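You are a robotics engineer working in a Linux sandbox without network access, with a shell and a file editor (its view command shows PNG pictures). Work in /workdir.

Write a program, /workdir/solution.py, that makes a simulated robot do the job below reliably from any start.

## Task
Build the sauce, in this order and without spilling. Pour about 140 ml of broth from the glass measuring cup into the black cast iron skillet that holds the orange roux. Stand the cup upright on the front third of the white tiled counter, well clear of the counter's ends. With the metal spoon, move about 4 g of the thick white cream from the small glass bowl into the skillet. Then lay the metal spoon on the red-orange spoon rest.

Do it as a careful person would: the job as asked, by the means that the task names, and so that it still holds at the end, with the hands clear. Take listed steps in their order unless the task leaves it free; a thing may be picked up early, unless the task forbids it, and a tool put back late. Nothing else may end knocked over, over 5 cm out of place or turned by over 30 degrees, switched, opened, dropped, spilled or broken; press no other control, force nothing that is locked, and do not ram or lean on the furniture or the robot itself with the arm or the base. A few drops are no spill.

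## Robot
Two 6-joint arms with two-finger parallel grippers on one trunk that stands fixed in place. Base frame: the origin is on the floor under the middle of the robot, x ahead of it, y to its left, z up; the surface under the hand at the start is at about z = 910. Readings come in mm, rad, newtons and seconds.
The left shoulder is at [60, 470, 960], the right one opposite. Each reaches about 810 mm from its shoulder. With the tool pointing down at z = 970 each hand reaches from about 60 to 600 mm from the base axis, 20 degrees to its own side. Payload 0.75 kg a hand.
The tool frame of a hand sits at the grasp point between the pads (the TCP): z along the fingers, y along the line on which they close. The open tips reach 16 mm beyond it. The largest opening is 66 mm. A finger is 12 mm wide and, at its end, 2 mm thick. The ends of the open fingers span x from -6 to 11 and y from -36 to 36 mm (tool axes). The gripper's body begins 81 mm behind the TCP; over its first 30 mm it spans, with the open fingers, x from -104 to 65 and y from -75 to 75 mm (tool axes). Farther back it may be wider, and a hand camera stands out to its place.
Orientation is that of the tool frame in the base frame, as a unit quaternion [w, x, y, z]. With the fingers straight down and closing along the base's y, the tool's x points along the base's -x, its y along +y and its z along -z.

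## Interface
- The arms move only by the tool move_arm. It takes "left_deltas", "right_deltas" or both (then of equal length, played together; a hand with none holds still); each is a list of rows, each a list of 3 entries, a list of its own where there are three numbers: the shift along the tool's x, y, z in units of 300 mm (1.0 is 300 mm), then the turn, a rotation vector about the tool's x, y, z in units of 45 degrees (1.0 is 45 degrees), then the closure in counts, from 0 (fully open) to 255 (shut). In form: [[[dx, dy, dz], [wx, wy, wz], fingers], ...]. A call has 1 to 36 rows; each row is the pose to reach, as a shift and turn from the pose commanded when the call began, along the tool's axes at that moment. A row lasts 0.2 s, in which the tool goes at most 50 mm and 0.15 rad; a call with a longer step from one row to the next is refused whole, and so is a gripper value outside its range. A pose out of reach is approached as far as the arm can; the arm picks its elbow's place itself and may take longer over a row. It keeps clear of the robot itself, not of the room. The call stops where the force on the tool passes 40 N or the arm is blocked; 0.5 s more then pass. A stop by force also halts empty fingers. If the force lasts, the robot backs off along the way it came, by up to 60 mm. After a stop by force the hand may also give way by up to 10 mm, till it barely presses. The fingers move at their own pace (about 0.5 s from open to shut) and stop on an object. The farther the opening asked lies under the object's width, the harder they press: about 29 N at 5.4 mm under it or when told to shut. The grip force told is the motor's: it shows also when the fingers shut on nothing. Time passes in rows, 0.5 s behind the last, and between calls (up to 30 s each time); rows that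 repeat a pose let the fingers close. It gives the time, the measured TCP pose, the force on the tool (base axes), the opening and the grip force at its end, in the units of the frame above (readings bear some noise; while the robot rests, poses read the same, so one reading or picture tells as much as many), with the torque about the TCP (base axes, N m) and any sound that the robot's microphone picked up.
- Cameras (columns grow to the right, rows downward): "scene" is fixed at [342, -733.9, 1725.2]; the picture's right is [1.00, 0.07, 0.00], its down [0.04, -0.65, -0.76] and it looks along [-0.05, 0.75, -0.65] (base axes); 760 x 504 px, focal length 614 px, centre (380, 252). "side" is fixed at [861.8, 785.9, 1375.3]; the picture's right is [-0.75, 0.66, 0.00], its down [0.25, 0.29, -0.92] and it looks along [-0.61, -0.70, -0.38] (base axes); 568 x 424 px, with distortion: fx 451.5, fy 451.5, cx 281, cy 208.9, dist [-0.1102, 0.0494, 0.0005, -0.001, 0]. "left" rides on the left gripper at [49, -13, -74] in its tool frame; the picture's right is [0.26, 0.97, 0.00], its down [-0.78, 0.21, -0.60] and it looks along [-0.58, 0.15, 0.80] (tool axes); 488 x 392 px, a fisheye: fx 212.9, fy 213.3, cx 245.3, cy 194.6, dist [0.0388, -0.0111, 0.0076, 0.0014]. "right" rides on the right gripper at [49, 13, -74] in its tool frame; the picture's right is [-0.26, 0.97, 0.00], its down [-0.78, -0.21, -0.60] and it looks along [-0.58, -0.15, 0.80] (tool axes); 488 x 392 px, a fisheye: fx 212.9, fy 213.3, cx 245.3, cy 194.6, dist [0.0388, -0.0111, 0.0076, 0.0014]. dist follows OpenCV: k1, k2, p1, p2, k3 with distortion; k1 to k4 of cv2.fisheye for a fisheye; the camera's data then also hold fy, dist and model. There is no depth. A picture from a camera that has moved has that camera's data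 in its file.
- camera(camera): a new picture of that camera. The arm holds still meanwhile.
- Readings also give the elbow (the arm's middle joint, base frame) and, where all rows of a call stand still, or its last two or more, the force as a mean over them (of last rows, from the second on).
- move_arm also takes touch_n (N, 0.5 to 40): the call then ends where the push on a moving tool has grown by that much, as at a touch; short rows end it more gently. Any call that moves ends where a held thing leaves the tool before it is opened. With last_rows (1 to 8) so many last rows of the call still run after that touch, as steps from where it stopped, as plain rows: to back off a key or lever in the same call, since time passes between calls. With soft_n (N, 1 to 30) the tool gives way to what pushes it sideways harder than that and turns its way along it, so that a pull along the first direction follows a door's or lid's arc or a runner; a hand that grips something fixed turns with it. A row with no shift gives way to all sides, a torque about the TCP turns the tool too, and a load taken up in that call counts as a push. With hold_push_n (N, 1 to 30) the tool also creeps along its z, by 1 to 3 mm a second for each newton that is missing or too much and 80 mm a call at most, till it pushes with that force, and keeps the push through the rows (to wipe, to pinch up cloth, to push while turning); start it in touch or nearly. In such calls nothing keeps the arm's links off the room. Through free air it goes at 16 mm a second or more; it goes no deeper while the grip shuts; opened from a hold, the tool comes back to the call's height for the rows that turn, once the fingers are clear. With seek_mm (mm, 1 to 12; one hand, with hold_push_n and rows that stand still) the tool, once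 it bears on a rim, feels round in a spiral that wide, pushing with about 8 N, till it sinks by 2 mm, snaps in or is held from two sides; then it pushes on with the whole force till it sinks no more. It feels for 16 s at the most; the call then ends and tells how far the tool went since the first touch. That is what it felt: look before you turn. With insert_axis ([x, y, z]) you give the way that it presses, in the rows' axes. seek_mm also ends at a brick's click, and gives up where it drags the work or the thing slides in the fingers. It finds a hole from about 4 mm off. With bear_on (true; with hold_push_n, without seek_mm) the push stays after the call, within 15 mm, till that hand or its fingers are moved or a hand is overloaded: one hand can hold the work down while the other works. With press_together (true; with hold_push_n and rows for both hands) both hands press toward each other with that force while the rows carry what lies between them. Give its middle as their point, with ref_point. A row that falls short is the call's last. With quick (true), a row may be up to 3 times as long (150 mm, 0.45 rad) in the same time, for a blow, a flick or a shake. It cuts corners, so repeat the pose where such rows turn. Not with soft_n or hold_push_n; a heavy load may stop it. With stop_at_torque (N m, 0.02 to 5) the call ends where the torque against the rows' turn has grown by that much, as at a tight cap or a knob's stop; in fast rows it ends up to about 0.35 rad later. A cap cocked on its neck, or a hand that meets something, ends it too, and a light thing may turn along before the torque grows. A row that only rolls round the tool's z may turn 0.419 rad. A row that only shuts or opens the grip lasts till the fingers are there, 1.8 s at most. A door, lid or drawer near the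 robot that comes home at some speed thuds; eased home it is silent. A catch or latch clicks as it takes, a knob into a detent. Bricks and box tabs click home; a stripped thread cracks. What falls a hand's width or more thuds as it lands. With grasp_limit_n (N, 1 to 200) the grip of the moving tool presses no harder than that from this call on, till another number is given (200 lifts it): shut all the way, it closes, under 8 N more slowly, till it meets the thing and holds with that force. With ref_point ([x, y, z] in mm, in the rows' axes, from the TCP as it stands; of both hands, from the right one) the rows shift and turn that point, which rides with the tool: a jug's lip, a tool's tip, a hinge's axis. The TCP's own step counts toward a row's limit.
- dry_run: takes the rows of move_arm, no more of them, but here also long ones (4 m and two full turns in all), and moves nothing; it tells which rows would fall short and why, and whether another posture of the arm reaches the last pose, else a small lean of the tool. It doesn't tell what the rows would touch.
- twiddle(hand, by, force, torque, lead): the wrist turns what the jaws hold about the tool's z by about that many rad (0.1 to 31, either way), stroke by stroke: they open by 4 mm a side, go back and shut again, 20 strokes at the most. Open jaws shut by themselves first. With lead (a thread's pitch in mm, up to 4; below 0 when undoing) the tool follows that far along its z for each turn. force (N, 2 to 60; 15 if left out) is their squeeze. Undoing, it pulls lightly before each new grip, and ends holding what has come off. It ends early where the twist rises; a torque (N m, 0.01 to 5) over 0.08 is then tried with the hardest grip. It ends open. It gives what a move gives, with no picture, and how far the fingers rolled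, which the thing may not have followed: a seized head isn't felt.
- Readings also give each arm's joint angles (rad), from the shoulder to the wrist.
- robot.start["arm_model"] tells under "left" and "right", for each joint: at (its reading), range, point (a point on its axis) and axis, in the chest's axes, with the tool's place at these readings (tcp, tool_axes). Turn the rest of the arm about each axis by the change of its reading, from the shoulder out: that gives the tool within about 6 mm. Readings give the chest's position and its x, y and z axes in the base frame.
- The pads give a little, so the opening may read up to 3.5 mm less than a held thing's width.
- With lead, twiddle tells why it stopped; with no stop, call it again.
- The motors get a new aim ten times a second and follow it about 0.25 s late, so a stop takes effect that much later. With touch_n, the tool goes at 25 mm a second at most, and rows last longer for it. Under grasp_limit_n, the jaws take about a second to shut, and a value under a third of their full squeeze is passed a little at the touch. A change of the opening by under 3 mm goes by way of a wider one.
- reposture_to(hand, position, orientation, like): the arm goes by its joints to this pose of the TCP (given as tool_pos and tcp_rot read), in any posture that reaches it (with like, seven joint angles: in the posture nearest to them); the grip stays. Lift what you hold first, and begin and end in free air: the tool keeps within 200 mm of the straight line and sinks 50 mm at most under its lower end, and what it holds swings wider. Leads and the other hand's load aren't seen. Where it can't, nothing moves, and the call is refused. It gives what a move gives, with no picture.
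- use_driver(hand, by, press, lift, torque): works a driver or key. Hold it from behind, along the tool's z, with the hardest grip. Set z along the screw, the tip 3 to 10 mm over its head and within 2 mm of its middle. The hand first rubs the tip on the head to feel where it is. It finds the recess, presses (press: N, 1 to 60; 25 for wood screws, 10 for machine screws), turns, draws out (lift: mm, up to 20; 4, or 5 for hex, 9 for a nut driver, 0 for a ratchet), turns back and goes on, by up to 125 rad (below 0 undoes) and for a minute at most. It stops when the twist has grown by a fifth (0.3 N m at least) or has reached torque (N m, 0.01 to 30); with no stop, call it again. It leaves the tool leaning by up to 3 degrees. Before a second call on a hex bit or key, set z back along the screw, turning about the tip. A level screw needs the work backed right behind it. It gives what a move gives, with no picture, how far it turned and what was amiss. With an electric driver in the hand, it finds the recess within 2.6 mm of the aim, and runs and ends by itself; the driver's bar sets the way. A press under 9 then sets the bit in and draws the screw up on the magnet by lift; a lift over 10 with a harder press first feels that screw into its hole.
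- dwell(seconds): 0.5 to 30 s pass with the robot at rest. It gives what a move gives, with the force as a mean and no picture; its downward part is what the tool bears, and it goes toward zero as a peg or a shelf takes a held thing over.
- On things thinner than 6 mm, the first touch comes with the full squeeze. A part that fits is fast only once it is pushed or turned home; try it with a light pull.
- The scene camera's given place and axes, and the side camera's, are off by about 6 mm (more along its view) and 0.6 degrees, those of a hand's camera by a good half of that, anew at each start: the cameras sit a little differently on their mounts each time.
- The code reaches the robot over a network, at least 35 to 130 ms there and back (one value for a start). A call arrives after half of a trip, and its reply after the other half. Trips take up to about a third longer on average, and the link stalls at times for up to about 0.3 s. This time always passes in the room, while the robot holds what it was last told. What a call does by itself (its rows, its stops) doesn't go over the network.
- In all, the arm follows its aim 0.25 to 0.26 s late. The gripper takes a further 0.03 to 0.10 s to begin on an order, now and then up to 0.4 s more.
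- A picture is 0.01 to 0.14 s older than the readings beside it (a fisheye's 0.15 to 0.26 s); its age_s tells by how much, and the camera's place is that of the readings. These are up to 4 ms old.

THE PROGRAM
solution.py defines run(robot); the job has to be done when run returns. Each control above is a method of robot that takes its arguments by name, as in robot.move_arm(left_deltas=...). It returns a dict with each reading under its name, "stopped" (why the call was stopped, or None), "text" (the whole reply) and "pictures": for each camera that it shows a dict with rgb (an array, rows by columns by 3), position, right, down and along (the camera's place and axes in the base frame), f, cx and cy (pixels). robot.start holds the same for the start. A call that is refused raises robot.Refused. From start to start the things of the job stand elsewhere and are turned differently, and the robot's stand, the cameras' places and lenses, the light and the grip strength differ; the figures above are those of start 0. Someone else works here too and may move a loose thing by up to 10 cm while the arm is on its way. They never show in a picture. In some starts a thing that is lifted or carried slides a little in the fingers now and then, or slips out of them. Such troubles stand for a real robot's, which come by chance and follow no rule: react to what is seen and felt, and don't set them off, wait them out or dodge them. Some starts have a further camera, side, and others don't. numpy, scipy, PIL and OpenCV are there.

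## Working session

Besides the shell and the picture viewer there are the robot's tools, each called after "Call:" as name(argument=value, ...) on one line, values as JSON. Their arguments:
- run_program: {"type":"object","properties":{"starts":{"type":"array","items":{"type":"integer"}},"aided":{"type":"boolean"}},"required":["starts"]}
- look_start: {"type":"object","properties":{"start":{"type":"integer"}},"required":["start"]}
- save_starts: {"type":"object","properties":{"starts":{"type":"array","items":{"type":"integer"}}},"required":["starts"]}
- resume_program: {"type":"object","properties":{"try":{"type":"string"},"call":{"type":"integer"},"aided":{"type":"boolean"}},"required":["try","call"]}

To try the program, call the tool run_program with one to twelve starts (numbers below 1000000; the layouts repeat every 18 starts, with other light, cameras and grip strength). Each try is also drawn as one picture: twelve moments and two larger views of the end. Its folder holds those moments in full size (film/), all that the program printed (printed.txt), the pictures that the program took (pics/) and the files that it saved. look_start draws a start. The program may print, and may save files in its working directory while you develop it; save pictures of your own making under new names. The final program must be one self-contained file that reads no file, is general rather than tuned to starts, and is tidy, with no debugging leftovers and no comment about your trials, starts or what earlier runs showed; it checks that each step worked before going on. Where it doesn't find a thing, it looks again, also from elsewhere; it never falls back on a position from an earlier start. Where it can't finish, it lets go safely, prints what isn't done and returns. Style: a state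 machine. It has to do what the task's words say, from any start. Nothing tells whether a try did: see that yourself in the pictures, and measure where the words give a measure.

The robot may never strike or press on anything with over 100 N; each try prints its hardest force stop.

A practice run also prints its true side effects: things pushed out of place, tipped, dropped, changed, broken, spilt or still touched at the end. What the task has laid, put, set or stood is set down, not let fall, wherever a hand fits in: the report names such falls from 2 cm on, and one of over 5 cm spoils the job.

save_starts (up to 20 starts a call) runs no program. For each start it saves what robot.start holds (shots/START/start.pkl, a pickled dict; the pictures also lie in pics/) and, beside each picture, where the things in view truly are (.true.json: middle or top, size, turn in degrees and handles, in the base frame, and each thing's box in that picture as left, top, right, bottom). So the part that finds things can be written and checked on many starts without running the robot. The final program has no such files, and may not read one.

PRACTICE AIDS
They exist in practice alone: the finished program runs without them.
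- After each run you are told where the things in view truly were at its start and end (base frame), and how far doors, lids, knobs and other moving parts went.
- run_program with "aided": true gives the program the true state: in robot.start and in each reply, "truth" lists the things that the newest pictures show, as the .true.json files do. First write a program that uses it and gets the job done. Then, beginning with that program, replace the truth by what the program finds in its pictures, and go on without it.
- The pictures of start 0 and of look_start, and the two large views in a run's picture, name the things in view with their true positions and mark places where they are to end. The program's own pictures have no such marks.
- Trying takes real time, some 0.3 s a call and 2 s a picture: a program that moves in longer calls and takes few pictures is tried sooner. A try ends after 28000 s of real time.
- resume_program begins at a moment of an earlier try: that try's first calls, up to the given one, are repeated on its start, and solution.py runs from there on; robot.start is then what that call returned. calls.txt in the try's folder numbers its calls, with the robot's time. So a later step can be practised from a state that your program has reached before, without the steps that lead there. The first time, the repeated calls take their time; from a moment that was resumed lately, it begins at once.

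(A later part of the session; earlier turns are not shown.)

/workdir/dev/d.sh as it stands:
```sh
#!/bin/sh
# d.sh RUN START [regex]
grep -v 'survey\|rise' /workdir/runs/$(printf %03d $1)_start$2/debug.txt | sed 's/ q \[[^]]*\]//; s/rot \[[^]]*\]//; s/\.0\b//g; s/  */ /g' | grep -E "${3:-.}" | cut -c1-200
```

```bash
cd /workdir; cat dev/fake2.py; cat dev/t21.py; cat src/x2.py; ls runs/026_start4 runs/026_start4/film; cat runs/026_start4/printed.txt; cat runs/026_start4/debug.txt | cut -c1-200 | head -120
```

```text
import sys,os; sys.path.insert(0,'/workdir'); sys.path.insert(0,'/workdir/dev')
from fake import Fake,np
os.chdir('/tmp'); import solution as C
def go(n):
    R=Fake(n); T={t['name']:t for t in R.start['truth']}; R.r['text']='time'
    def tp(n):
        t=T[n]; c=np.array(t['centre'][:2]); y=t['yaw']
        if n=='measuring cup': y+=180; c=c+8*C.heading(y)[:2]
        if n=='cast iron skillet': c=c-66*C.heading(y)[:2]
        if n=='spoon rest': y+=90
        return C.standing(c,y)
    N={'skillet':'cast iron skillet','bowl of cream':'prep bowl'}; W={k:tp(k) for k in('measuring cup','cast iron skillet','spoon','spoon rest','prep bowl')}; S={'level':73.2}
    def sight(s,v,g=None,e=0):
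        k=N.get(s.name,s.name); j=C.JOBS[0]
        if k=='spoon' and len(j.undone)==1: return C.Sighting(1,j.spoon)
        if k=='measuring cup' and j.first_level and j.level<70: return C.Sighting(1,j.cup)
        return C.Sighting(1,W[k])
    C.Shape.sight=C.Shape.fit=sight; C.Arm.calibrate=lambda s,v:None
    C.place_for_cup=lambda v,c,p:c.pos-[20,0,0]; C.measure_standing_cup=lambda v,g,l:(g,73.2 if l==70 else l)
    C.measure_held_cup=lambda v,h,l,ls,sp:(h,l,1); C.measure_held_spoon=lambda v,h,sp:(h,1)
    C.cream_on_spoon=lambda v,h:4. if 'scoop' in C.LOG[-1]['tag'] else 0.
    C.Arm.width=lambda s:4.5
    C.LOG.clear(); C._run(C.Recorder(R)); j=C.JOBS[0]
    Q={h:np.array([e['r'][h+'_joint angles'] for e in C.LOG if e['kind']=='move_arm']) for h in('left','right')}
    print(n,'time',R.r['time'],'calls',len(C.LOG),'pics',sum(e['kind']=='camera' for e in C.LOG),'min q4',Q['left'][:,3].min().round(2),Q['right'][:,3].min().round(2),'max',Q['left'][:,3].max().round(2),Q['right'][:,3].max().round(2))
for n in (map(int,sys.argv[1:]) if sys.argv[1:] else range(18)): go(n)
from v import *
C=core()
class R: pass
r=R(); r.start=pickle.load(open('/workdir/shots/0/start.pkl','rb'))
arm=C.Arm(r,'right'); arm.chain.high[4]=3
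for pan in ((412,62),(362,62),(362,12),(362,-138)):
  pan=np.r_[pan,910.]
  for gp in (60,):
   hold=C.Pose.placing(C.FINGERTIP, [-45.5, 0, 34], C.tool_axes(0, gp, 180)).inverse()
   for short,h in ((55,64),(70,64)):
     out=[]
     for rel in (-75,-60,-45,-30,-13,13,30,45,60,75):
        yaw=C.bearing(pan-arm.chain.shoulder)+rel
        def P(tilt):
            a=np.radians(tilt); lip=pan-short*C.heading(yaw)+(h+96*np.cos(a)-19*np.sin(a))*C.UP
            return C.Pose.placing(C.CUP_LIP,lip,C.attitude(yaw,tilt))@hold.inverse()
        q=arm.solve(P(51)); q0=arm.solve(P(0)); out.append(f"{rel}:"+('  --  ' if q is None or q0 is None else f"{q[2]:.2f},{q[4]:.2f}"))
     print(pan[:2],gp,short,' '.join(out))


VARIANTS = [(57, 34, 4), (51, 34, 4), (51, 26, 4), (51, 19, 4), (45, 22, 4), (57, 24, 4), (63, 34, 4), (51, 24, -5), (40, 28, 4), (57, 34, -4)]
def experiment(self):
    arm = self.right
    self.find_cup()
    def true_cup():
        t = TRUTH['measuring cup']; y = t['yaw'] + 180
        return standing(np.array(t['centre'][:2]) + 8 * heading(y)[:2], y)
    yaw = bearing(self.cup.pos - arm.chain.shoulder) + 20
    arm.swing(Pose.placing(arm.mount.pos, self.cup.pos + 255 * UP, tool_axes(yaw, 72, 180)), 0.7)
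    view = arm.look()
    seen = cup_shape(73).sight(view, self.cup)
    err = (seen.pose.pos - true_cup().pos) * [1, 1, 0]
    print('err', err)
    for pitch, z, push in VARIANTS:
        c = true_cup().shifted(err)
        G = Pose.placing(FINGERTIP, [-(37.5 + 0.108 * z + 5.3 * np.sin(np.radians(pitch))) + push, 0, z], tool_axes(0, pitch, 180))
        grasp = lambda s, back=0: c @ Pose.about(CUP_BAR, attitude(s)) @ G @ Pose([0, 0, -back])
        for s in range(0, 30):
            qs = [arm.solve(grasp(s, b), 0.06) for b in (0, 45)]
            if all(q is not None and q[5] > 0 for q in qs): break
        arm.grip = 140
        arm.go(grasp(s, 45)); arm.settle(2)
        arm.go(grasp(s), step=12, learn=False)
        arm.grip = SHUT; arm.send([arm.commanded] * 6, grasp_limit_n=200)
        arm.look()
        out = [f'p{pitch} z{z} push{push} s{s} tip {np.round(true_cup().shifted(err).inverse()(arm.pose()(FINGERTIP)), 1)} w{arm.width()} F{arm.reply["right_gripper_force"]}']
        home = arm.goal()
        arm.go(home.shifted(26 * UP), step=10, learn=False)
        for limit in (200, 18, 13, 9, 6, 4):
            arm.send([arm.commanded] * 4, grasp_limit_n=limit)
            t = TRUTH['measuring cup']
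            out.append(f"{limit}:{t['tilt']}/{arm.width()}")
            if t['tilt'] >= 9: break
        print(' '.join(out))
        arm.go(home, step=10, learn=False)
        arm.grip = 140; arm.send([arm.commanded] * 4, grasp_limit_n=200)
        arm.go(arm.goal() @ Pose([0, 0, -45]))
Job.run = experiment
runs/026_start4:
cal.pkl
calls.txt
debug.txt
film
film.png
log.pkl
pics
printed.txt
solution.py
start.pkl

runs/026_start4/film:
00_0s.png
01_14s.png
02_33s.png
03_48s.png
04_60s.png
05_82s.png
06_93s.png
07_111s.png
08_126s.png
09_143s.png
10_177s.png
11_192s.png
139 ml of broth are poured, and the cup stands upright.
4.0 g of cream are in the skillet.
The sauce is built.
wall 1146 began 16:36:20
   #1 t=1.2 w2 r find_spoon.survey.park aim [ 280. -470. 1160.] err [0.9 0.8 0.2] rot [-0.1  0.2 -0.1] F [11.4, -1.4, 8.9] w 66.0 q [-0.   -0.4   1.63 -0.    1.91 -0.  ] ([370.0, -210.0, 959.0], -135.
   #2 t=2.8 w2 l find_spoon.survey aim [ 370.  420. 1150.] err [ 2.6  3.  -3.1] rot [-0.3  0.7  0.1] F [15.7, -3.0, 11.5] w 66.0 q [ 0.16 -0.16  1.45  0.    1.78 -0.02] ([297.0, 334.0, 919.0], 4.0, 0,
   [pic 0 call 3 left find_spoon.survey] ([297.0, 334.0, 919.0], 4.0, 0, 910.0)
   #4 t=4.8 w2 l find_spoon.survey aim [ 350.  260. 1150.] err [-2.  -4.8 -0.7] rot [-0.2 -0.6 -0.3] F [7.9, -13.0, 7.7] w 66.0 q [ 1.02 -0.18  1.67 -0.77  1.49  0.5 ] ([297.0, 334.0, 919.0], 4.0, 0, 
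   [pic 1 call 5 left find_spoon.survey] ([297.0, 334.0, 919.0], 4.0, 0, 910.0)
   #6 t=6.7 w2 l find_spoon.survey aim [ 350.  140. 1150.] err [-3.5  0.7  5.1] rot [-0.2 -0.3 -0.5] F [-14.4, 15.6, -16.6] w 66.0 q [ 0.87  0.29  0.87 -0.04  1.88  0.68] ([297.0, 334.0, 919.0], 4.0, 
   [pic 2 call 7 left find_spoon.survey] ([297.0, 334.0, 919.0], 4.0, 0, 910.0)
   #8 t=8.7 w2 l find_spoon.survey aim [ 350.  130. 1150.] err [ 3.9 -0.6 -5.6] rot [0.5 0.4 0.1] F [16.5, -11.7, 8.9] w 66.0 q [0.59 0.07 1.36 0.67 1.41 0.93] ([297.0, 334.0, 919.0], 4.0, 0, 910.0)
   [pic 3 call 9 left find_spoon.survey] ([297.0, 334.0, 919.0], 4.0, 0, 910.0)
   #10 t=11.6 w3 l find_spoon.survey aim [ 400.  290. 1150.] err [-2.9  1.   0.5] rot [-0.5 -0.3 -0.1] F [11.5, -6.3, 7.7] w 66.0 q [ 0.46 -0.4   1.89  0.06  0.81  2.71] ([297.0, 334.0, 919.0], 4.0, 0
   [pic 4 call 11 left find_spoon.survey] ([297.0, 334.0, 919.0], 4.0, 0, 910.0)
   #12 t=13.9 w3 l find_spoon.survey aim [ 360.  330. 1150.] err [0.9 0.7 2.1] rot [ 0.1 -0.2 -0.1] F [-13.3, 4.8, -12.3] w 66.0 q [ 0.44 -0.05  1.33  0.    1.86  1.83] ([297.0, 334.0, 919.0], 4.0, 0,
   [pic 5 call 13 left find_spoon.survey] ([297.0, 334.0, 919.0], 4.0, 0, 910.0)
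   #14 t=22.9 w9 l find_cup.survey.park aim [ 280.  470. 1160.] err [-0.2  0.   0.8] rot [-0.6  0.1 -0.1] F [12.8, -0.6, 9.7] w 66.0 q [-0.   -0.4   1.63 -0.    1.91 -0.  ] ([297.0, 334.0, 919.0], 4.0
   #15 t=24.2 w3 r find_cup.survey aim [ 370. -420. 1150.] err [-0.3 -0.8 -2.6] rot [0.1 0.1 0.5] F [-13.4, -2.2, -11.1] w 66.0 q [ 0.16 -0.16  1.45  0.    1.78 -0.02] ([370.0, -210.0, 959.0], -135.0,
   [pic 6 call 16 right find_cup.survey] ([370.0, -210.0, 959.0], -135.0, 0, 910.0)
   #17 t=26.3 w2 r find_cup.survey aim [ 350. -260. 1150.] err [-0.4  1.7 -1.4] rot [-0.6  0.1 -0.1] F [7.9, 12.4, 8.9] w 66.0 q [ 1.02 -0.18  1.67 -0.77  1.49  0.5 ] ([370.0, -210.0, 959.0], -135.0, 
   [pic 7 call 18 right find_cup.survey] ([370.0, -210.0, 959.0], -135.0, 0, 910.0)
   #19 t=28.2 w2 r find_cup.survey aim [ 350. -140. 1150.] err [ 2.1 -1.1 -0.3] rot [-0.3 -0.5 -0.5] F [-14.9, -16.6, -17.2] w 66.0 q [ 0.87  0.29  0.87 -0.04  1.88  0.68] ([370.0, -210.0, 959.0], -13
   [pic 8 call 20 right find_cup.survey] ([370.0, -210.0, 959.0], -135.0, 0, 910.0)
   #21 t=30.3 w2 r find_cup.survey aim [ 350. -130. 1150.] err [ 3.2 -0.1 -2.6] rot [ 0.   0.  -0.2] F [16.4, 9.8, 9.3] w 66.0 q [0.59 0.07 1.36 0.67 1.41 0.93] ([370.0, -210.0, 959.0], -135.0, 0, 910
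   [pic 9 call 22 right find_cup.survey] ([370.0, -210.0, 959.0], -135.0, 0, 910.0)
   #23 t=33.1 w3 r find_cup.survey aim [ 400. -290. 1150.] err [-2.8 -0.7  3.3] rot [ 0.3 -0.1 -0.1] F [11.0, 5.8, 8.8] w 66.0 q [ 0.46 -0.4   1.89  0.06  0.81  2.71] ([370.0, -210.0, 959.0], -135.0, 
   [pic 10 call 24 right find_cup.survey] ([370.0, -210.0, 959.0], -135.0, 0, 910.0)
   #25 t=35.4 w4 r find_cup.survey aim [ 360. -330. 1150.] err [1.5 0.1 1.3] rot [ 0.6 -0.2 -0. ] F [-13.2, -5.6, -14.5] w 66.0 q [ 0.44 -0.05  1.33  0.    1.86  1.83] ([370.0, -210.0, 959.0], -135.0,
   [pic 11 call 26 right find_cup.survey] ([370.0, -210.0, 959.0], -135.0, 0, 910.0)
   #27 t=41.5 w7 r check_pan aim [ 277.1  -75.5 1095.3] err [-1.7  1.6 -5.6] rot [-1.1  0.2  0.5] F [10.0, 13.1, 6.6] w 66.0 q [ 0.95 -0.1   1.72  0.34  0.89  2.59] ([370.0, -210.0, 959.0], -135.0, 0,
   #28 t=45.5 w9 l check_pan aim [ 263.   122.2 1117.2] err [-3.1 -1.7 -1.6] rot [ 0.5 -0.1 -0.1] F [-0.5, 1.4, 4.7] w 66.0 q [ 0.9  -0.27  1.84  0.38  0.93  2.56] ([297.0, 334.0, 919.0], 4.0, 0, 910.
   [pic 12 call 29 right check_pan] ([370.0, -210.0, 959.0], -135.0, 0, 910.0)
   [pic 13 call 30 left check_pan] ([297.0, 334.0, 919.0], 4.0, 0, 910.0)
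pan [353.62  12.59 910.55] [362.43  12.36 912.11]
   #31 t=47.6 w2 r check_cup aim [ 349.5 -208.  1083.1] err [ 2.  -0.7  0.2] rot [ 0.3 -0.3  0.2] F [-9.5, -6.5, -8.2] w 66.0 q [ 0.68 -0.09  1.63  0.12  1.31  2.74] ([370.0, -210.0, 959.0], -135.0, 0
   [pic 14 call 32 right check_cup] ([370.0, -210.0, 959.0], -135.0, 0, 910.0)
   #33 t=50.5 w4 r take_cup aim [ 298.7 -271.9 1044. ] err [-2.2 -1.7  1.3] rot [ 0.3 -0.2  0.1] F [9.4, 7.9, 6.0] w 66.0 q [ 0.66 -0.49  2.18  0.07  0.93  3.  ] ([370.0, -210.0, 959.0], -135.0, 0, 91
   #34 t=51.5 w1 r take_cup aim [ 298.7 -271.9 1044. ] err [-1.4  0.3 -0.6] rot [ 0.2 -0.1  0. ] F [-7.5, -7.3, -6.7] w 66.0 q [ 0.66 -0.49  2.18  0.07  0.93  3.  ] ([370.0, -210.0, 959.0], -135.0, 0,
   [pic 15 call 35 right take_cup] ([370.0, -210.0, 959.0], -135.0, 0, 910.0)
before 0.51 [-2.27 -2.1   0.62] 0
   #36 t=53.0 w2 r take_cup aim [ 314.3 -256.6  998.5] err [-0.4  1.   0.4] rot [ 0.2  0.3 -0.2] F [1.3, 1.2, 8.2] w 32.0 q [ 0.67 -0.37  2.25  0.08  0.75  3.  ] ([370.0, -210.0, 959.0], -135.0, 0, 91
   [pic 16 call 37 right take_cup] ([370.0, -210.0, 959.0], -135.0, 0, 910.0)
before 0.48 [0.95 0.01 2.49] 0
   #38 t=55.8 w4 r take_cup aim [ 339.  -233.6  955.2] err [ 0.4 -0.5  1.2] rot [ 0.1  0.1 -0.5] F [-9.4, -9.7, -1.7] w 32.1 q [ 0.68 -0.2   2.25  0.08  0.57  2.99] ([371.0, -210.0, 959.0], -134.0, 0,
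   #39 t=57.8 w4 r take_cup aim [ 339.  -233.6  955.2] err [2.  1.  1.2] rot [-0.   0.1  0.1] F [-10.1, -7.9, 0.5] w 4.2 q [ 0.68 -0.2   2.25  0.08  0.57  2.99] ([374.0, -205.0, 959.0], -135.0, 0, 910
   [pic 17 call 40 right take_cup] ([374.0, -205.0, 959.0], -135.0, 0, 910.0)
held 0.63 [-45.98  -0.07  33.44] 73.56
   #41 t=59.8 w4 r take_cup.carry_cup aim [ 338.9 -233.6  984.6] err [ -1.2  -1.6 -10.2] rot [-1.4  1.3 -0.3] F [0.1, -0.7, -17.8] w 4.2 q [ 0.68 -0.24  2.18  0.07  0.68  3.01] ([371.0, -208.0, 975.0]
   [pic 18 call 42 right take_cup.watch_cup] ([371.0, -208.0, 975.0], -136.0, 2, 923.0)
watch 0.5 4.2 [-45.82  -0.06  33.39] 2.18 0.3 None 73.53
   #43 t=61.5 w3 r take_cup.carry_cup aim [ 339.  -233.5 1034.5] err [ 0.7 -0.3 -2.7] rot [-0.5  0.7  0.1] F [0.5, 0.9, -16.6] w 4.2 q [ 0.68 -0.29  2.06  0.06  0.85  3.02] ([373.0, -206.0, 1033.0], -
setback 55
   #44 t=63.7 w5 r pour.bring_cup_over_pan aim [ 300.4 -148.3 1027.1] err [-1.6 -0.5  0.6] rot [ 0.  -0.3  0.2] F [-8.6, -8.0, -9.2] w 4.2 q [ 0.83 -0.15  1.94  0.27  0.88  2.59] ([315.0, -111.0, 1029
   [pic 19 call 45 left pour.bring_cup_over_pan.watch_pan] ([297.0, 334.0, 919.0], 4.0, 0, 910.0)
pan shift [ 1.5  -0.11  0.  ]
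   #46 t=66.8 w32 r pour.tip_cup aim [ 298.  -158.7 1052.7] err [ 0.1  1.3 -0.9] rot [ 0.3 -0.1  0.1] F [-10.3, -14.8, -15.8] w 4.2 q [0.9  0.03 1.57 0.04 1.42 2.78] ([315.0, -121.0, 1036.0], -108.0, 
   [pic 20 call 47 right pour.watch_cup] ([314.0, -120.0, 1036.0], -108.0, 23, 966.0)
watch 0.56 4.2 [-45.39   0.02  33.63] 23.15 0.79 None 73.59
   #49 t=75.8 w39 r pour.tip_cup aim [ 301.4 -148.4 1075.1] err [1.  1.5 2.5] rot [ 0.8 -0.3 -0. ] F [-10.3, -15.0, -14.0] w 4.0 q [ 0.97  0.36  1.06 -0.09  2.01  2.83] ([316.0, -118.0, 1046.0], -108.
   [pic 21 call 50 right pour.watch_cup] ([316.0, -118.0, 1046.0], -108.0, 47, 966.0)
watch 0.55 4.0 [-44.98  -0.17  33.6 ] 47.71 1.48 51.18 48.54
tilted 47.02 51.18
   #51 t=81.6 w80 r pour.tip_cup aim [ 301.8 -147.7 1019. ] err [-1.1 -2.4 -4.4] rot [-1.   0.4  0.2] F [10.8, 13.1, -1.8] w 4.0 q [ 0.82 -0.15  1.97  0.29  0.82  2.56] ([317.0, -112.0, 1016.0], -108.
   [pic 22 call 52 right pour.watch_cup] ([317.0, -112.0, 1016.0], -108.0, 0, 966.0)
watch 0.41 4.0 [-44.74  -0.21  33.58] 1.27 1.68 51.18 49.87
watch 0.42 4.0 [-44.34  -0.32  32.71] 1.47 1.88 51.18 49.34
upright 51.18 113.8 0.0
setback 55
   #53 t=83.1 w3 r pour.bring_cup_over_pan aim [ 301.8 -147.8 1027. ] err [ 0.3 -0.6 -2.2] rot [-0.2  0.1 -0.1] F [1.8, 0.1, -16.7] w 4.0 q [ 0.82 -0.15  1.95  0.29  0.85  2.57] ([319.0, -110.0, 1026.
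   [pic 23 call 54 left pour.bring_cup_over_pan.watch_pan] ([297.0, 334.0, 919.0], 4.0, 0, 910.0)
pan shift [-1.39  0.18  0.  ]
   #55 t=87.9 w17 r pour.tip_cup aim [ 299.1 -152.6 1071.1] err [-1.5  1.8  1.3] rot [1.  0.1 0.1] F [-12.0, -18.4, -16.8] w 4.0 q [ 0.95  0.26  1.21 -0.06  1.85  2.83] ([312.0, -119.0, 1045.0], -108.
   [pic 24 call 56 right pour.watch_cup] ([312.0, -119.0, 1045.0], -108.0, 40, 966.0)
watch 0.45 4.0 [-44.51  -0.12  33.93] 41.7 2.1 None 51.1
watch 0.53 4.0 [-42.35   0.64  32.24] 43.24 3.63 None 51.1
   #57 t=93.0 w75 r pour.tip_cup aim [ 300.8 -146.  1073.1] err [0.4 1.  1. ] rot [ 0.  -0.3  0.2] F [-11.1, -17.4, -14.9] w 4.0 q [ 0.97  0.37  1.05 -0.08  2.01  2.83] ([315.0, -116.0, 1042.0], -107.
   [pic 25 call 58 right pour.watch_cup] ([315.0, -116.0, 1042.0], -107.0, 47, 962.0)
watch 0.59 4.0 [-41.99   0.42  32.36] 50.74 4.02 45.83 45.2
tilted 50.36 45.83
   #59 t=99.1 w50 r pour.tip_cup aim [ 301.2 -145.2 1017.2] err [-0.7 -2.6 -3.8] rot [-0.5  0.3 -0.2] F [11.7, 11.7, -2.6] w 4.0 q [ 0.81 -0.15  2.01  0.36  0.78  2.5 ] ([317.0, -110.0, 1016.0], -108.
   [pic 26 call 60 right pour.watch_cup] ([317.0, -110.0, 1016.0], -108.0, 2, 964.0)
watch 0.36 4.0 [-42.15   0.42  32.4 ] 0.52 3.95 45.83 49.69
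watch 0.4 4.0 [-43.55   0.12  32.78] -0.68 2.74 45.83 48.52
upright 45.83 139.04 0.0
   #61 t=101.6 w5 r stand_cup.put_cup_down.carry_cup aim [ 317.1 -244.3 1032.6] err [ 0.3 -0.7  2.2] rot [ 0.  -0.1  0.2] F [11.7, 10.6, -1.5] w 4.0 q [ 0.59 -0.38  2.16  0.31  0.83  2.6 ] ([344.0, -2
   #62 t=103.2 w2 r stand_cup.put_cup_down.carry_cup aim [ 317.1 -244.3  982.7] err [-0.2  1.   2.9] rot [ 0.3 -0.2 -0.1] F [0.6, 0.6, 3.5] w 4.3 q [ 0.59 -0.33  2.29  0.37  0.66  2.5 ] ([344.0, -210.
   [pic 27 call 63 right stand_cup.put_cup_down.watch_cup] ([344.0, -210.0, 985.0], -123.0, 1, 935.0)
watch 0.59 4.3 [-41.99   0.53  32.68] 0.84 5.26 None 45.85
   #64 t=104.7 w3 r stand_cup.put_cup_down.carry_cup aim [ 317.  -244.5  964.7] err [0.5 0.5 1.7] rot [ 0.1 -0.1 -0.2] F [0.8, 1.4, 3.7] w 4.3 q [ 0.58 -0.31  2.35  0.45  0.57  2.41] ([344.0, -210.0, 
   #65 t=106.5 w7 r stand_cup.put_cup_down.carry_cup aim [ 317.  -244.5  948.7] err [3.  1.6 9.6] rot [ 1.1 -1.  -0.8] F [-0.5, -3.4, 15.0] w 4.3 q [ 0.58 -0.28  2.38  0.5   0.51  2.35] ([346.0, -210.
   #66 t=107.8 w2 r stand_cup.put_cup_down aim [ 317.  -244.5  948.7] err [2.3 1.  5.5] rot [ 0.6 -0.9 -0.1] F [0.8, 0.8, 7.2] w 32.2 q [ 0.58 -0.28  2.38  0.5   0.51  2.35] ([347.0, -209.0, 959.0], -
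   #67 t=109.4 w2 r stand_cup.put_cup_down aim [ 301.4 -268.8  989.5] err [1.2 0.7 6.7] rot [ 0.8 -1.1  0.1] F [0.3, 2.8, -10.2] w 32.2 q [ 0.53 -0.44  2.37  0.43  0.7   2.41] ([347.0, -209.0, 959.0],
   #68 t=110.8 w2 r stand_cup.put_cup_down.rise aim [ 282.8 -298.  1038.5] err [-0.1  1.3 -0.7] rot [ 0.2 -0.3 -0.1] F [0.9, 2.3, -10.9] w 32.2 q [ 0.44 -0.6   2.3   0.4   0.94  2.42] ([347.0, -209.0,
   #69 t=112.4 w5 r stand_cup.put_cup_down.rise aim [ 282.8 -298.  1130. ] err [ 1.   0.4 -1.3] rot [-0.3  0.   0. ] F [-7.1, -5.0, -11.5] w 66.0 q [ 0.44 -0.59  1.99  0.34  1.22  2.54] ([347.0, -209.
   #70 t=114.0 w2 r check_cup aim [ 323.9 -209.  1079.8] err [-1.3 -1.5 -0.2] rot [0.  0.5 0.3] F [-9.0, -9.3, -9.4] w 66.0 q [ 0.72 -0.15  1.71  0.12  1.29  2.74] ([347.0, -209.0, 959.0], -124.0, 0, 
   [pic 28 call 71 right check_cup] ([347.0, -209.0, 959.0], -124.0, 0, 910.0)
>>> 139 ml of broth are poured, and the cup stands upright.
   #72 t=117.7 w5 r check_cup.park aim [ 280. -470. 1160.] err [ 0.2 -0.4  1.3] rot [ 0.4 -0.4  0.2] F [0.1, 0.4, -11.2] w 66.0 q [-0.   -0.4   1.63  0.    1.91 -0.  ] ([347.0, -209.0, 959.0], -124.0,
   #73 t=118.9 w4 l take_spoon.move_left aim [ 263.   122.2 1117.2] err [ 0.1 -2.  -6. ] rot [ 0.4  0.2 -0.3] F [-0.5, -1.5, -1.0] w 66.0 q [ 0.9  -0.27  1.84  0.38  0.93  2.56] ([297.0, 334.0, 919.0]
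   #74 t=126.3 w10 l take_spoon.move_left aim [ 296.   335.3 1070. ] err [-1.4  1.5  4.6] rot [-0.5 -0.6  0.4] F [6.2, -7.5, 1.3] w 66.0 q [ 0.74 -0.51  2.08 -0.32  1.27 -2.29] ([297.0, 334.0, 919.0],
   #75 t=127.5 w4 l take_spoon.move_left aim [ 296.   335.3 1059.6] err [-0.4  0.2  2.7] rot [-0.5 -0.5 -0.5] F [-1.4, -2.2, 7.2] w 66.0 q [ 0.74 -0.51  2.11 -0.33  1.24 -2.28] ([297.0, 334.0, 919.0],
   #76 t=128.5 w1 l take_spoon aim [ 296.   335.3 1059.6] err [ 0.1 -0.  -0.2] rot [-0.2 -0.  -0.3] F [-1.7, -0.2, 3.3] w 66.0 q [ 0.74 -0.51  2.11 -0.33  1.24 -2.28] ([297.0, 334.0, 919.0], 4.0, 0, 9
   [pic 29 call 77 left take_spoon] ([297.0, 334.0, 919.0], 4.0, 0, 910.0)
   #78 t=130.2 w2 l take_spoon.move_left aim [296.8 336.3 974.5] err [ 0.5 -0.2  0.8] rot [-0.3  0.   0.1] F [-0.7, -0.9, 7.3] w 32.0 q [ 0.74 -0.45  2.36 -0.38  0.95 -2.17] ([297.0, 334.0, 919.0], 4.
   [pic 30 call 79 left take_spoon] ([297.0, 334.0, 919.0], 4.0, 0, 910.0)
   #80 t=131.6 w2 l take_spoon.move_left aim [296.9 336.3 946. ] err [-0.5 -1.3  1.6] rot [-0.3  0.1  0.7] F [-0.2, 1.0, 8.6] w 32.0 q [ 0.74 -0.4   2.43 -0.42  0.84 -2.12] ([297.0, 334.0, 919.0], 4.0
   #81 t=132.5 w1 l take_spoon aim [296.9 336.3 946. ] err [ 0.8 -0.8  0.5] rot [ 0.1 -0.3 -0.3] F [-1.9, -0.5, 8.3] w 32.0 q [ 0.74 -0.4   2.43 -0.42  0.84 -2.12] ([297.0, 334.0, 919.0], 4.0, 0, 910.
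   [pic 31 call 82 left take_spoon] ([297.0, 334.0, 919.0], 4.0, 0, 910.0)
   #83 t=134.7 w3 l take_spoon aim [296.6 335.3 930.6] err [0.5 0.4 1.7] rot [ 0.1 -0.2 -0.2] F [0.9, 0.5, 8.8] w 32.0 q [ 0.74 -0.37  2.46 -0.45  0.79 -2.06] ([297.0, 334.0, 919.0], 4.0, 0, 910.0)
   #84 t=135.7 w6 l take_spoon aim [296.6 335.3 930.6] err [-0.7 -0.8  0.5] rot [-0.4  0.2  0.1] F [0.2, -0.9, 7.2] w 32.0 q [ 0.74 -0.37  2.46 -0.45  0.79 -2.06] ([297.0, 334.0, 919.0], 4.0, 0, 910.0
   #85 t=137.3 w6 l take_spoon aim [296.6 335.3 930.6] err [-0.7 -0.6  0.4] rot [-0.3  0.2  0.1] F [-0.6, 0.2, 10.2] w 5.9 q [ 0.74 -0.37  2.46 -0.45  0.79 -2.06] ([297.0, 333.0, 919.0], 4.0, 4, 909.0
   #86 t=138.7 w4 l take_spoon aim [296.5 335.3 948.6] err [-0.3  0.9 -2.5] rot [0.3 0.  0.4] F [3.0, 0.2, -10.5] w 5.9 q [ 0.74 -0.41  2.42 -0.42  0.86 -2.1 ] ([298.0, 334.0, 934.0], 4.0, 4, 923.0)
   [pic 32 call 87 left take_spoon.watch_spoon] ([298.0, 334.0, 934.0], 4.0, 4, 923.0)
spoon 0.84 5.9 [95.41 -0.01 13.48] 0.59
   #88 t=140.6 w4 l take_spoon aim [ 296.5  335.3 1048.6] err [-0.2  0.8 -1.2] rot [-0.1  0.2 -0.3] F [2.6, -4.3, -8.0] w 5.9 q [ 0.74 -0.5   2.15 -0.33  1.2  -2.26] ([298.0, 334.0, 1036.0], 4.0, 4, 1
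   #89 t=142.8 w5 l scoop.move_left aim [ 313.6  233.3 1035.3] err [ 0.3 -0.5  0.6] rot [ 0.3 -0.2  0.2] F [-1.1, 1.5, 4.6] w 5.9 q [ 0.96 -0.38  2.19 -0.54  0.81 -2.2 ] ([317.0, 228.0, 1025.0], -16.0
   [pic 33 call 90 left scoop.watch_spoon] ([317.0, 228.0, 1025.0], -16.0, 15, 991.0)
spoon 0.7 5.9 [95.23 -0.01 13.78] 0.35
load 0.0
   #91 t=146.0 w6 l scoop.dip aim [ 320.2  231.8 1010.3] err [ 1.5 -1.3  0.6] rot [-0.1 -0.3 -0.4] F [-12.4, 8.9, -6.8] w 5.9 q [ 0.7   0.03  1.71  0.07  1.46 -2.72] ([317.0, 229.0, 997.0], -16.0, 29,
   [pic 34 call 92 left scoop.dip.watch_spoon] ([317.0, 229.0, 997.0], -16.0, 29, 943.0)
spoon 0.92 5.9 [95.33  0.27 13.86] 0.23
bowl 0.84 [-0.68 -0.91  0.04]
```

```bash
cd /workdir; cat src/x1.py | head -80; python dev/v.py 26:4,26:12,26:1,26:16 'l:(scoop|drop_cream)' 6 1.3 150 0 400 200; for s in 4 12; do dev/d.sh 26 $s 'pic|load|dip|spoon' | tail -42; done
```

```text
SURVEY = {
 "right": [((330, -400, 1150), 10, 88, 0), ((330, -150, 1150), 35, 95, 60), ((260, -230, 1120), -10, 65, 0), ((330, -120, 1130), 100, 70, 150), ((340, -300, 1150), 20, 90, -100)],
 "left": [((330, 440, 1150), -10, 88, 0), ((330, 200, 1150), -35, 95, -60), ((260, 300, 1120), 10, 65, 0), ((330, 250, 1130), -100, 70, -150), ((340, 380, 1150), -20, 90, 100)],
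}
def tag(t): NOTE['tag'] = t
def run(robot):
    R, L = Arm(robot, 'right'), Arm(robot, 'left')
    def park(a): a.swing(Pose([280, 470 * (1 if a.side == 'left' else -1), 1160], tool_axes(0, 90)))
    tag('park'); park(L)
    for a in (R, L):
        views, qs = [], []; tag('survey')
        for p, y, d, r in SURVEY[a.side]:
            a.swing(Pose(p, tool_axes(y, d, r))); views.append(a.look()); qs.append(a.reading())
        a.calibrate(views, qs); print('offsets', np.degrees(a.offsets))
        if a is R: park(R)
    park(L)
    def cup():
        t = TRUTH['measuring cup']; y = t['yaw'] + 180
        c = Pose(np.r_[t['centre'][:2], 910] + 8 * heading(y), attitude(y))
        for d in range(0, 30, 2):
            p = Pose.placing([-55, 0, 0], c([-55, 0, 0]), attitude(y + d))
            qs = [R.solve(p @ G @ Pose([0, 0, -z]), 0.08) for z in (0, 95)]
            if all(q is not None and q[5] > 0 for q in qs): print('   dev', d); return p
    def inhand(a, name):
        t = TRUTH[name]; p = a.pose(); print('   INHAND', name, NOTE['tag'], np.round(p.inverse()(t['centre']), 1), 'tilt', t['tilt'], 'yaw', t['yaw'], 'foot', t['foot_top_z'], 'toolpitch', round(np.degrees(np.arcsin(-p.rot[2, 2])), 1), 'w', a.width())
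    G = Pose.placing([0, 0, 16], [-34, 0, 33], tool_axes(0, 57, 180))
    c = cup(); tag('cuptop')
    R.swing(c @ Pose.placing([49, 13, -74], [-10, 0, 250], tool_axes(10, 85, 180))); R.look()
    c = cup(); tag('cupfar'); R.go(c @ G @ Pose([-15, 0, -95])); R.settle(); R.look()
    c = cup(); tag('cuppre'); R.grip = 110; R.go(c @ G @ Pose([0, 0, -50])); R.settle(); R.look()
    c = cup(); tag('cupat'); R.go(c @ G, step=12, learn=False); R.set_grip(SHUT, 5); R.look(); inhand(R, 'measuring cup')
    tag('cuplift'); R.go((c @ G).shifted(20 * UP), step=10); inhand(R, 'measuring cup'); R.look()
    R.go((c @ G).shifted(80 * UP), step=20); inhand(R, 'measuring cup')
    pan = np.r_[TRUTH['cast iron skillet']['centre'][:2], 910] + [47, 47, 0]
    lip = [56, 0, 96]; y = bearing(pan - R.chain.shoulder) + 15
    def over(th): return Pose.placing(lip, pan - 15 * heading(y) + UP * (80 + 96 * np.cos(np.radians(th)) - 19 * np.sin(np.radians(th))), attitude(y, th)) @ G
    tag('cupover'); R.go(over(0), step=25); inhand(R, 'measuring cup'); R.look()
    tag('cuptilt'); R.go(over(15), swivel=0.05); inhand(R, 'measuring cup'); R.look()
    robot.dwell(seconds=3); inhand(R, 'measuring cup')
    tag('cupback'); R.go(over(0), swivel=0.05); inhand(R, 'measuring cup')
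    R.go((c @ G).shifted(80 * UP), step=25); inhand(R, 'measuring cup')
    R.go((c @ G).shifted(20 * UP), step=20); inhand(R, 'measuring cup'); R.look()
    t = TRUTH['measuring cup']; tag('cupdown')
    R.go(R.goal().shifted(-UP * (t['foot_top_z'][0] - 910 + 4)), step=8, learn=False); inhand(R, 'measuring cup')
    R.set_grip(110); R.go(R.goal() @ Pose([0, 0, -95])); R.grip = 0
    tag('cuptop2'); R.go(c @ Pose.placing([49, 13, -74], [-10, 0, 250], tool_axes(10, 85, 180))); R.look(); park(R)
    def spoon():
        t = TRUTH['spoon']; return Pose(np.r_[t['centre'][:2], 910], attitude(t['yaw']))
    S = Pose.placing([3, 0, 16], [-12, 0, 4], tool_axes(180, 115))
    def fix(s):
        for d in (0, 4, -4, 8, -8, 12, -12):
            p = Pose(s.pos, attitude(s.yaw + d))
            if all(L.solve((p @ S).shifted(z * UP)) is not None for z in (0, 60, 130)): return p
    s = fix(spoon()); tag('spoonfar'); L.swing((s @ S).shifted(130 * UP)); L.look()
    s = fix(spoon()); tag('spoonpre'); L.grip = 130; L.go((s @ S).shifted(50 * UP)); L.settle(); L.look()
    s = fix(spoon()); tag('spoonat'); L.go((s @ S).shifted(15 * UP)); L.settle(); L.look()
    L.go((s @ S).shifted(-6 * UP), step=6, learn=False); z = L.pose().pos[2] - (s @ S).pos[2]; print('   landed at', z)
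    L.go((s @ S).shifted((z + 2) * UP), learn=False); L.set_grip(SHUT, 4); inhand(L, 'spoon')
    tag('spoonlift'); L.go((s @ S).shifted(25 * UP)); inhand(L, 'spoon'); L.look()
    L.go((s @ S).shifted(130 * UP)); inhand(L, 'spoon')
    b = np.r_[TRUTH['prep bowl']['centre'][:2], 910]; y = bearing(b - L.chain.shoulder) + 20; TIP = [94, 0, 10]
    tag('bowlfar'); L.swing(Pose.placing(TIP, b + 60 * heading(y) + 130 * UP, attitude(y, 0)) @ S, 0.5); inhand(L, 'spoon'); L.look()
    tag('bowlpre'); L.go(Pose.placing(TIP, b + 15 * heading(y) + 55 * UP, attitude(y, 30)) @ S); inhand(L, 'spoon'); L.look()
    tag('tipup'); L.go(Pose.placing(TIP, b + 28 * heading(y) + 140 * UP, attitude(y, -14)) @ S); inhand(L, 'spoon'); L.look()
    t = TRUTH['spoon rest']; r = fix(Pose(np.r_[t['centre'][:2], 910], attitude(t['yaw'] + 90)))
    tag('restfar'); L.swing((r @ S).shifted(130 * UP), 0.5); inhand(L, 'spoon'); L.look()
    tag('restpre'); L.go((r @ S).shifted(50 * UP)); inhand(L, 'spoon'); L.look()
    tag('restat'); L.go((r @ S).shifted(8 * UP), step=10); inhand(L, 'spoon'); L.set_grip(195)
    tag('restend'); L.go((r @ S).shifted(130 * UP)); L.set_grip(0); L.look()
 [pic 31 call 82 left take_spoon] ([297, 334, 919], 4, 0, 910)
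 #83 t=134.7 w3 l take_spoon aim [296.6 335.3 930.6] err [0.5 0.4 1.7] F [0.9, 0.5, 8.8] w 32 ([297, 334, 919], 4, 0, 910)
 #84 t=135.7 w6 l take_spoon aim [296.6 335.3 930.6] err [-0.7 -0.8 0.5] F [0.2, -0.9, 7.2] w 32 ([297, 334, 919], 4, 0, 910)
 #85 t=137.3 w6 l take_spoon aim [296.6 335.3 930.6] err [-0.7 -0.6 0.4] F [-0.6, 0.2, 10.2] w 5.9 ([297, 333, 919], 4, 4, 909)
 #86 t=138.7 w4 l take_spoon aim [296.5 335.3 948.6] err [-0.3 0.9 -2.5] F [3, 0.2, -10.5] w 5.9 ([298, 334, 934], 4, 4, 923)
 [pic 32 call 87 left take_spoon.watch_spoon] ([298, 334, 934], 4, 4, 923)
spoon 0.84 5.9 [95.41 -0.01 13.48] 0.59
 #88 t=140.6 w4 l take_spoon aim [ 296.5 335.3 1048.6] err [-0.2 0.8 -1.2] F [2.6, -4.3, -8] w 5.9 ([298, 334, 1036], 4, 4, 1025)
 [pic 33 call 90 left scoop.watch_spoon] ([317, 228, 1025], -16, 15, 991)
spoon 0.7 5.9 [95.23 -0.01 13.78] 0.35
load 0
 #91 t=146 w6 l scoop.dip aim [ 320.2 231.8 1010.3] err [ 1.5 -1.3 0.6] F [-12.4, 8.9, -6.8] w 5.9 ([317, 229, 997], -16, 29, 943)
 [pic 34 call 92 left scoop.dip.watch_spoon] ([317, 229, 997], -16, 29, 943)
spoon 0.92 5.9 [95.33 0.27 13.86] 0.23
 #93 t=147.4 w2 l scoop.dip aim [ 319.6 231.1 1010.5] err [ 0.1 -0.3 -0.2] F [8.4, -7.5, 2.2] w 5.9 ([315, 229, 996], -16, 30, 941)
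 #94 t=149.5 w11 l scoop.dip aim [322.5 230.3 985.5] err [ 0.3 -0.1 0.6] F [0.1, -2.6, 6] w 5.9 ([318, 228, 972], -17, 29, 918)
dip 9 -7.82
 #95 t=151.1 w22 l scoop.dip aim [ 314.5 232.7 1040. ] err [-0.9 0. -3.8] F [2.8, -1.1, -9.7] w 5.9 ([315, 228, 1024], -16, 5, 1007)
 #96 t=153.3 w18 l scoop.dip aim [ 316.2 232.2 1034.2] err [-1.5 1.5 -2.1] F [8.9, -10.7, 2.6] w 5.9 ([318, 229, 1021], -16, 14, 989)
 [pic 35 call 97 left scoop.watch_spoon] ([318, 229, 1021], -16, 14, 989)
spoon 0.82 5.9 [95.19 0.35 13.87] 0.22
load 3.97
 [pic 36 call 99 left drop_cream.watch_spoon] ([275, 84, 1018], -35, 6, 999)
spoon 0.78 5.7 [93.62 -0.16 10.97] 1.72
load 3.99
 [pic 37 call 102 left drop_cream.watch_spoon] ([282, 80, 1022], -35, 5, 1005)
spoon 0.83 5.7 [93.46 -0.51 10.34] 1.94
 #103 t=170.3 w4 l lay_spoon.move_left aim [ 282.8 86.8 1070. ] err [ 0. 0.2 -2.7] F [-0.4, -2, -9.8] w 5.7 ([282, 82, 1053], -35, 4, 1037)
 #104 t=177.3 w17 l lay_spoon.move_left aim [ 391.9 523.7 1070. ] err [1.2 0.4 2.5] F [-13.1, -4.8, -6.9] w 5.7 ([389, 522, 1058], -133, 1, 1049)
 #105 t=178.5 w6 l lay_spoon.move_left aim [ 391.9 523.7 1061.6] err [-0.7 1.1 1.7] F [2.3, 1.6, 6.5] w 5.7 ([387, 523, 1049], -133, 0, 1040)
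 [pic 38 call 106 left lay_spoon.watch_spoon] ([387, 523, 1049], -133, 0, 1040)
spoon 0.84 5.7 [93.7 -0.68 9.29] 2.43
 #107 t=180.3 w4 l lay_spoon.move_left aim [393. 525.1 978.9] err [-0.8 -1.3 1.4] F [2.9, 0.3, 7.4] w 5.7 ([388, 522, 966], -134, 1, 956)
 [pic 39 call 108 left lay_spoon.watch_spoon] ([388, 522, 966], -134, 1, 956)
spoon 0.72 5.7 [93.63 -0.59 9.63] 2.26
 #109 t=181.7 w3 l lay_spoon.put_spoon_back aim [392.3 525.3 954.9] err [ 1. -1.3 0.7] F [2.2, -0.2, 5.9] w 5.7 ([389, 522, 941], -133, 1, 931)
 #110 t=183.1 w3 l lay_spoon.put_spoon_back aim [392.3 525.3 938.9] err [1.5 0. 2. ] F [3.4, 0.3, 9.5] w 5.7 ([390, 523, 926], -133, 3, 912)
 #111 t=185.3 w4 l lay_spoon.put_spoon_back aim [392.3 525.3 938.9] err [1.6 0. 2.1] F [-3.4, -1.7, -1.2] w 17.7 ([390, 523, 926], -133, 3, 912)
 #112 t=186.7 w2 l lay_spoon.put_spoon_back aim [392.3 525.3 968.9] err [-0.2 -0. -5. ] F [0.5, -0.2, -9.7] w 17.7 ([390, 523, 926], -133, 3, 912)
 #113 t=188.5 w5 l lay_spoon.put_spoon_back aim [ 392.3 525.3 1070. ] err [-0.4 -0.4 -2.1] F [1.1, -0.6, -8] w 66 ([390, 523, 926], -133, 3, 912)
 [pic 40 call 114 left check_spoon] ([390, 523, 926], -133, 3, 912)
 #115 t=191.5 w5 l check_spoon.park aim [ 280. 470. 1160.] err [-1.8 2.3 2.9] F [11.6, 2, 11.5] w 66 ([390, 523, 926], -133, 3, 912)
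 #94 t=158.3 w3 l take_spoon aim [386.8 418.7 929. ] err [ 0.4 -0.3 -1. ] F [13.1, -2.2, 0.7] w 5.9 ([386, 420, 919], 165, 0, 910)
 #95 t=159.8 w3 l take_spoon aim [386.8 418.7 947.1] err [ 0.5 0.3 -4.6] F [0.4, -0.3, -9.3] w 5.9 ([386, 421, 933], 164, 1, 923)
 [pic 36 call 96 left take_spoon.watch_spoon] ([386, 421, 933], 164, 1, 923)
spoon 0.96 5.9 [94.79 -0.07 15.55] -0.69
 #97 t=161.8 w4 l take_spoon aim [ 386.8 418.7 1047.1] err [ 1. 1.6 -2.5] F [0.3, -1, -9.4] w 5.9 ([386, 422, 1035], 164, 0, 1026)
 [pic 37 call 101 left scoop.watch_spoon] ([364, 270, 1028], -7, 14, 997)
spoon 0.79 5.9 [94.78 -0. 15.3 ] -0.67
load 0.05
 #102 t=172.7 w7 l scoop.dip aim [ 363.7 268.7 1007.2] err [ 3.2 0. -2.4] F [-11.7, 6.1, -4.4] w 5.9 ([367, 269, 995], -7, 30, 939)
 [pic 38 call 103 left scoop.dip.watch_spoon] ([367, 269, 995], -7, 30, 940)
spoon 0.9 5.9 [94.84 0.09 15.61] -0.95
 #104 t=174.2 w3 l scoop.dip aim [ 363. 268.8 1006.9] err [ 0.7 -1. -2.4] F [11.1, -6.6, -0.3] w 5.9 ([364, 268, 995], -7, 31, 938)
 #105 t=175.2 w2 l scoop.dip aim [ 363. 268.8 1006.9] err [-0.7 -0.4 -1.6] F [13.3, -9.4, 2.5] w 5.9 ([363, 268, 995], -7, 31, 938)
 #106 t=176.3 w2 l scoop.dip aim [ 363. 268.8 1006.9] err [ 0.1 0. -1.2] F [-0.2, 2, -9.5] w 5.9 ([363, 269, 996], -8, 31, 939)
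 #107 t=177.3 w2 l scoop.dip aim [ 363. 268.8 1006.9] err [ 0.6 0.5 -0.8] F [1.5, 0.1, -7] w 5.9 ([364, 269, 996], -7, 31, 940)
 #108 t=179.5 w12 l scoop.dip aim [366. 268.4 981.9] err [ 0. -1.9 2.6] F [1.7, -1.9, 7.3] w 5.9 ([367, 267, 974], -7, 30, 918)
dip 9 -5.5
 #109 t=181.1 w11 l scoop.dip aim [ 357.6 269.6 1036.7] err [-1.2 0.8 -3.3] F [1.5, -0.7, -9.3] w 5.9 ([362, 269, 1024], -8, 4, 1009)
 #110 t=183.4 w5 l scoop.dip aim [ 359.3 269.3 1031. ] err [-1.4 -0.3 -0.3] F [9.1, -8.9, 3.1] w 5.9 ([365, 268, 1023], -8, 13, 993)
 [pic 39 call 111 left scoop.watch_spoon] ([365, 268, 1022], -8, 13, 993)
spoon 0.9 5.9 [94.86 -0.95 14.51] -0.42
load 3.6
 [pic 40 call 113 left drop_cream.watch_spoon] ([324, 125, 1022], -27, 7, 1001)
spoon 0.75 5.9 [94.8 -0.82 14.67] -0.56
load 3.53
 [pic 41 call 116 left drop_cream.watch_spoon] ([323, 123, 1026], -28, 4, 1011)
spoon 0.97 5.9 [94.66 -1.01 14.58] -0.51
 #117 t=200.7 w3 l lay_spoon.move_left aim [ 318.8 126.4 1070. ] err [ 0.3 0.3 -1.4] F [-0.3, -1.8, -9.3] w 5.9 ([324, 124, 1059], -28, 4, 1043)
 #119 t=210.8 w6 l lay_spoon.move_left aim [ 399.2 534.9 1070. ] err [-0.7 -0.9 1.8] F [13.8, 2.8, 5.4] w 5.9 ([405, 535, 1063], 0, 1, 1053)
 #120 t=212 w2 l lay_spoon.move_left aim [ 399.2 534.9 1061.1] err [ 0.9 -0.8 1.6] F [-0.5, 0.9, 5.7] w 5.9 ([406, 535, 1054], 0, 1, 1044)
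 [pic 42 call 121 left lay_spoon.watch_spoon] ([406, 535, 1054], 0, 1, 1044)
spoon 0.91 5.9 [94.74 -1.11 13.73] -0.08
 #122 t=213.9 w3 l lay_spoon.move_left aim [399.6 535.9 977.7] err [0.2 0.8 3.9] F [0.9, -1.1, 6.3] w 5.9 ([406, 538, 972], 0, 0, 963)
 [pic 43 call 123 left lay_spoon.watch_spoon] ([406, 538, 972], 0, 0, 963)
spoon 0.83 5.9 [94.69 -1.02 14.31] -0.41
 #124 t=215.4 w2 l lay_spoon.put_spoon_back aim [399.3 534.9 952. ] err [ 0.7 -0. 0.4] F [0.3, 0.5, 7] w 5.9 ([406, 536, 943], 0, 1, 934)
 #125 t=216.8 w2 l lay_spoon.put_spoon_back aim [399.3 534.9 936. ] err [ 1.5 -2.3 0.8] F [2, -1, 7.8] w 5.9 ([407, 534, 928], -1, 1, 918)
 #126 t=219.1 w3 l lay_spoon.put_spoon_back aim [399.3 534.9 936. ] err [ 1.8 -2.2 0.8] F [3.5, 1.3, 2.3] w 17.8 ([407, 534, 923], 0, 0, 914)
 #127 t=220.5 w2 l lay_spoon.put_spoon_back aim [399.3 534.9 966. ] err [ 0.2 -1.1 -1.7] F [1.3, 1.5, -10.6] w 17.8 ([407, 534, 923], 0, 0, 914)
 #128 t=222.3 w4 l lay_spoon.put_spoon_back aim [ 399.3 534.9 1070. ] err [ 0.2 2.2 -2.9] F [1.9, -0.4, -8.8] w 65.7 ([407, 534, 923], 0, 0, 914)
 [pic 44 call 129 left check_spoon] ([407, 534, 923], 0, 0, 914)
 #130 t=227.3 w5 l check_spoon.park aim [ 280. 470.1 1160. ] err [-1.5 -0.7 0.1] F [1.5, 0.8, -8.6] w 65.7 ([407, 534, 923], 0, 0, 914)
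```

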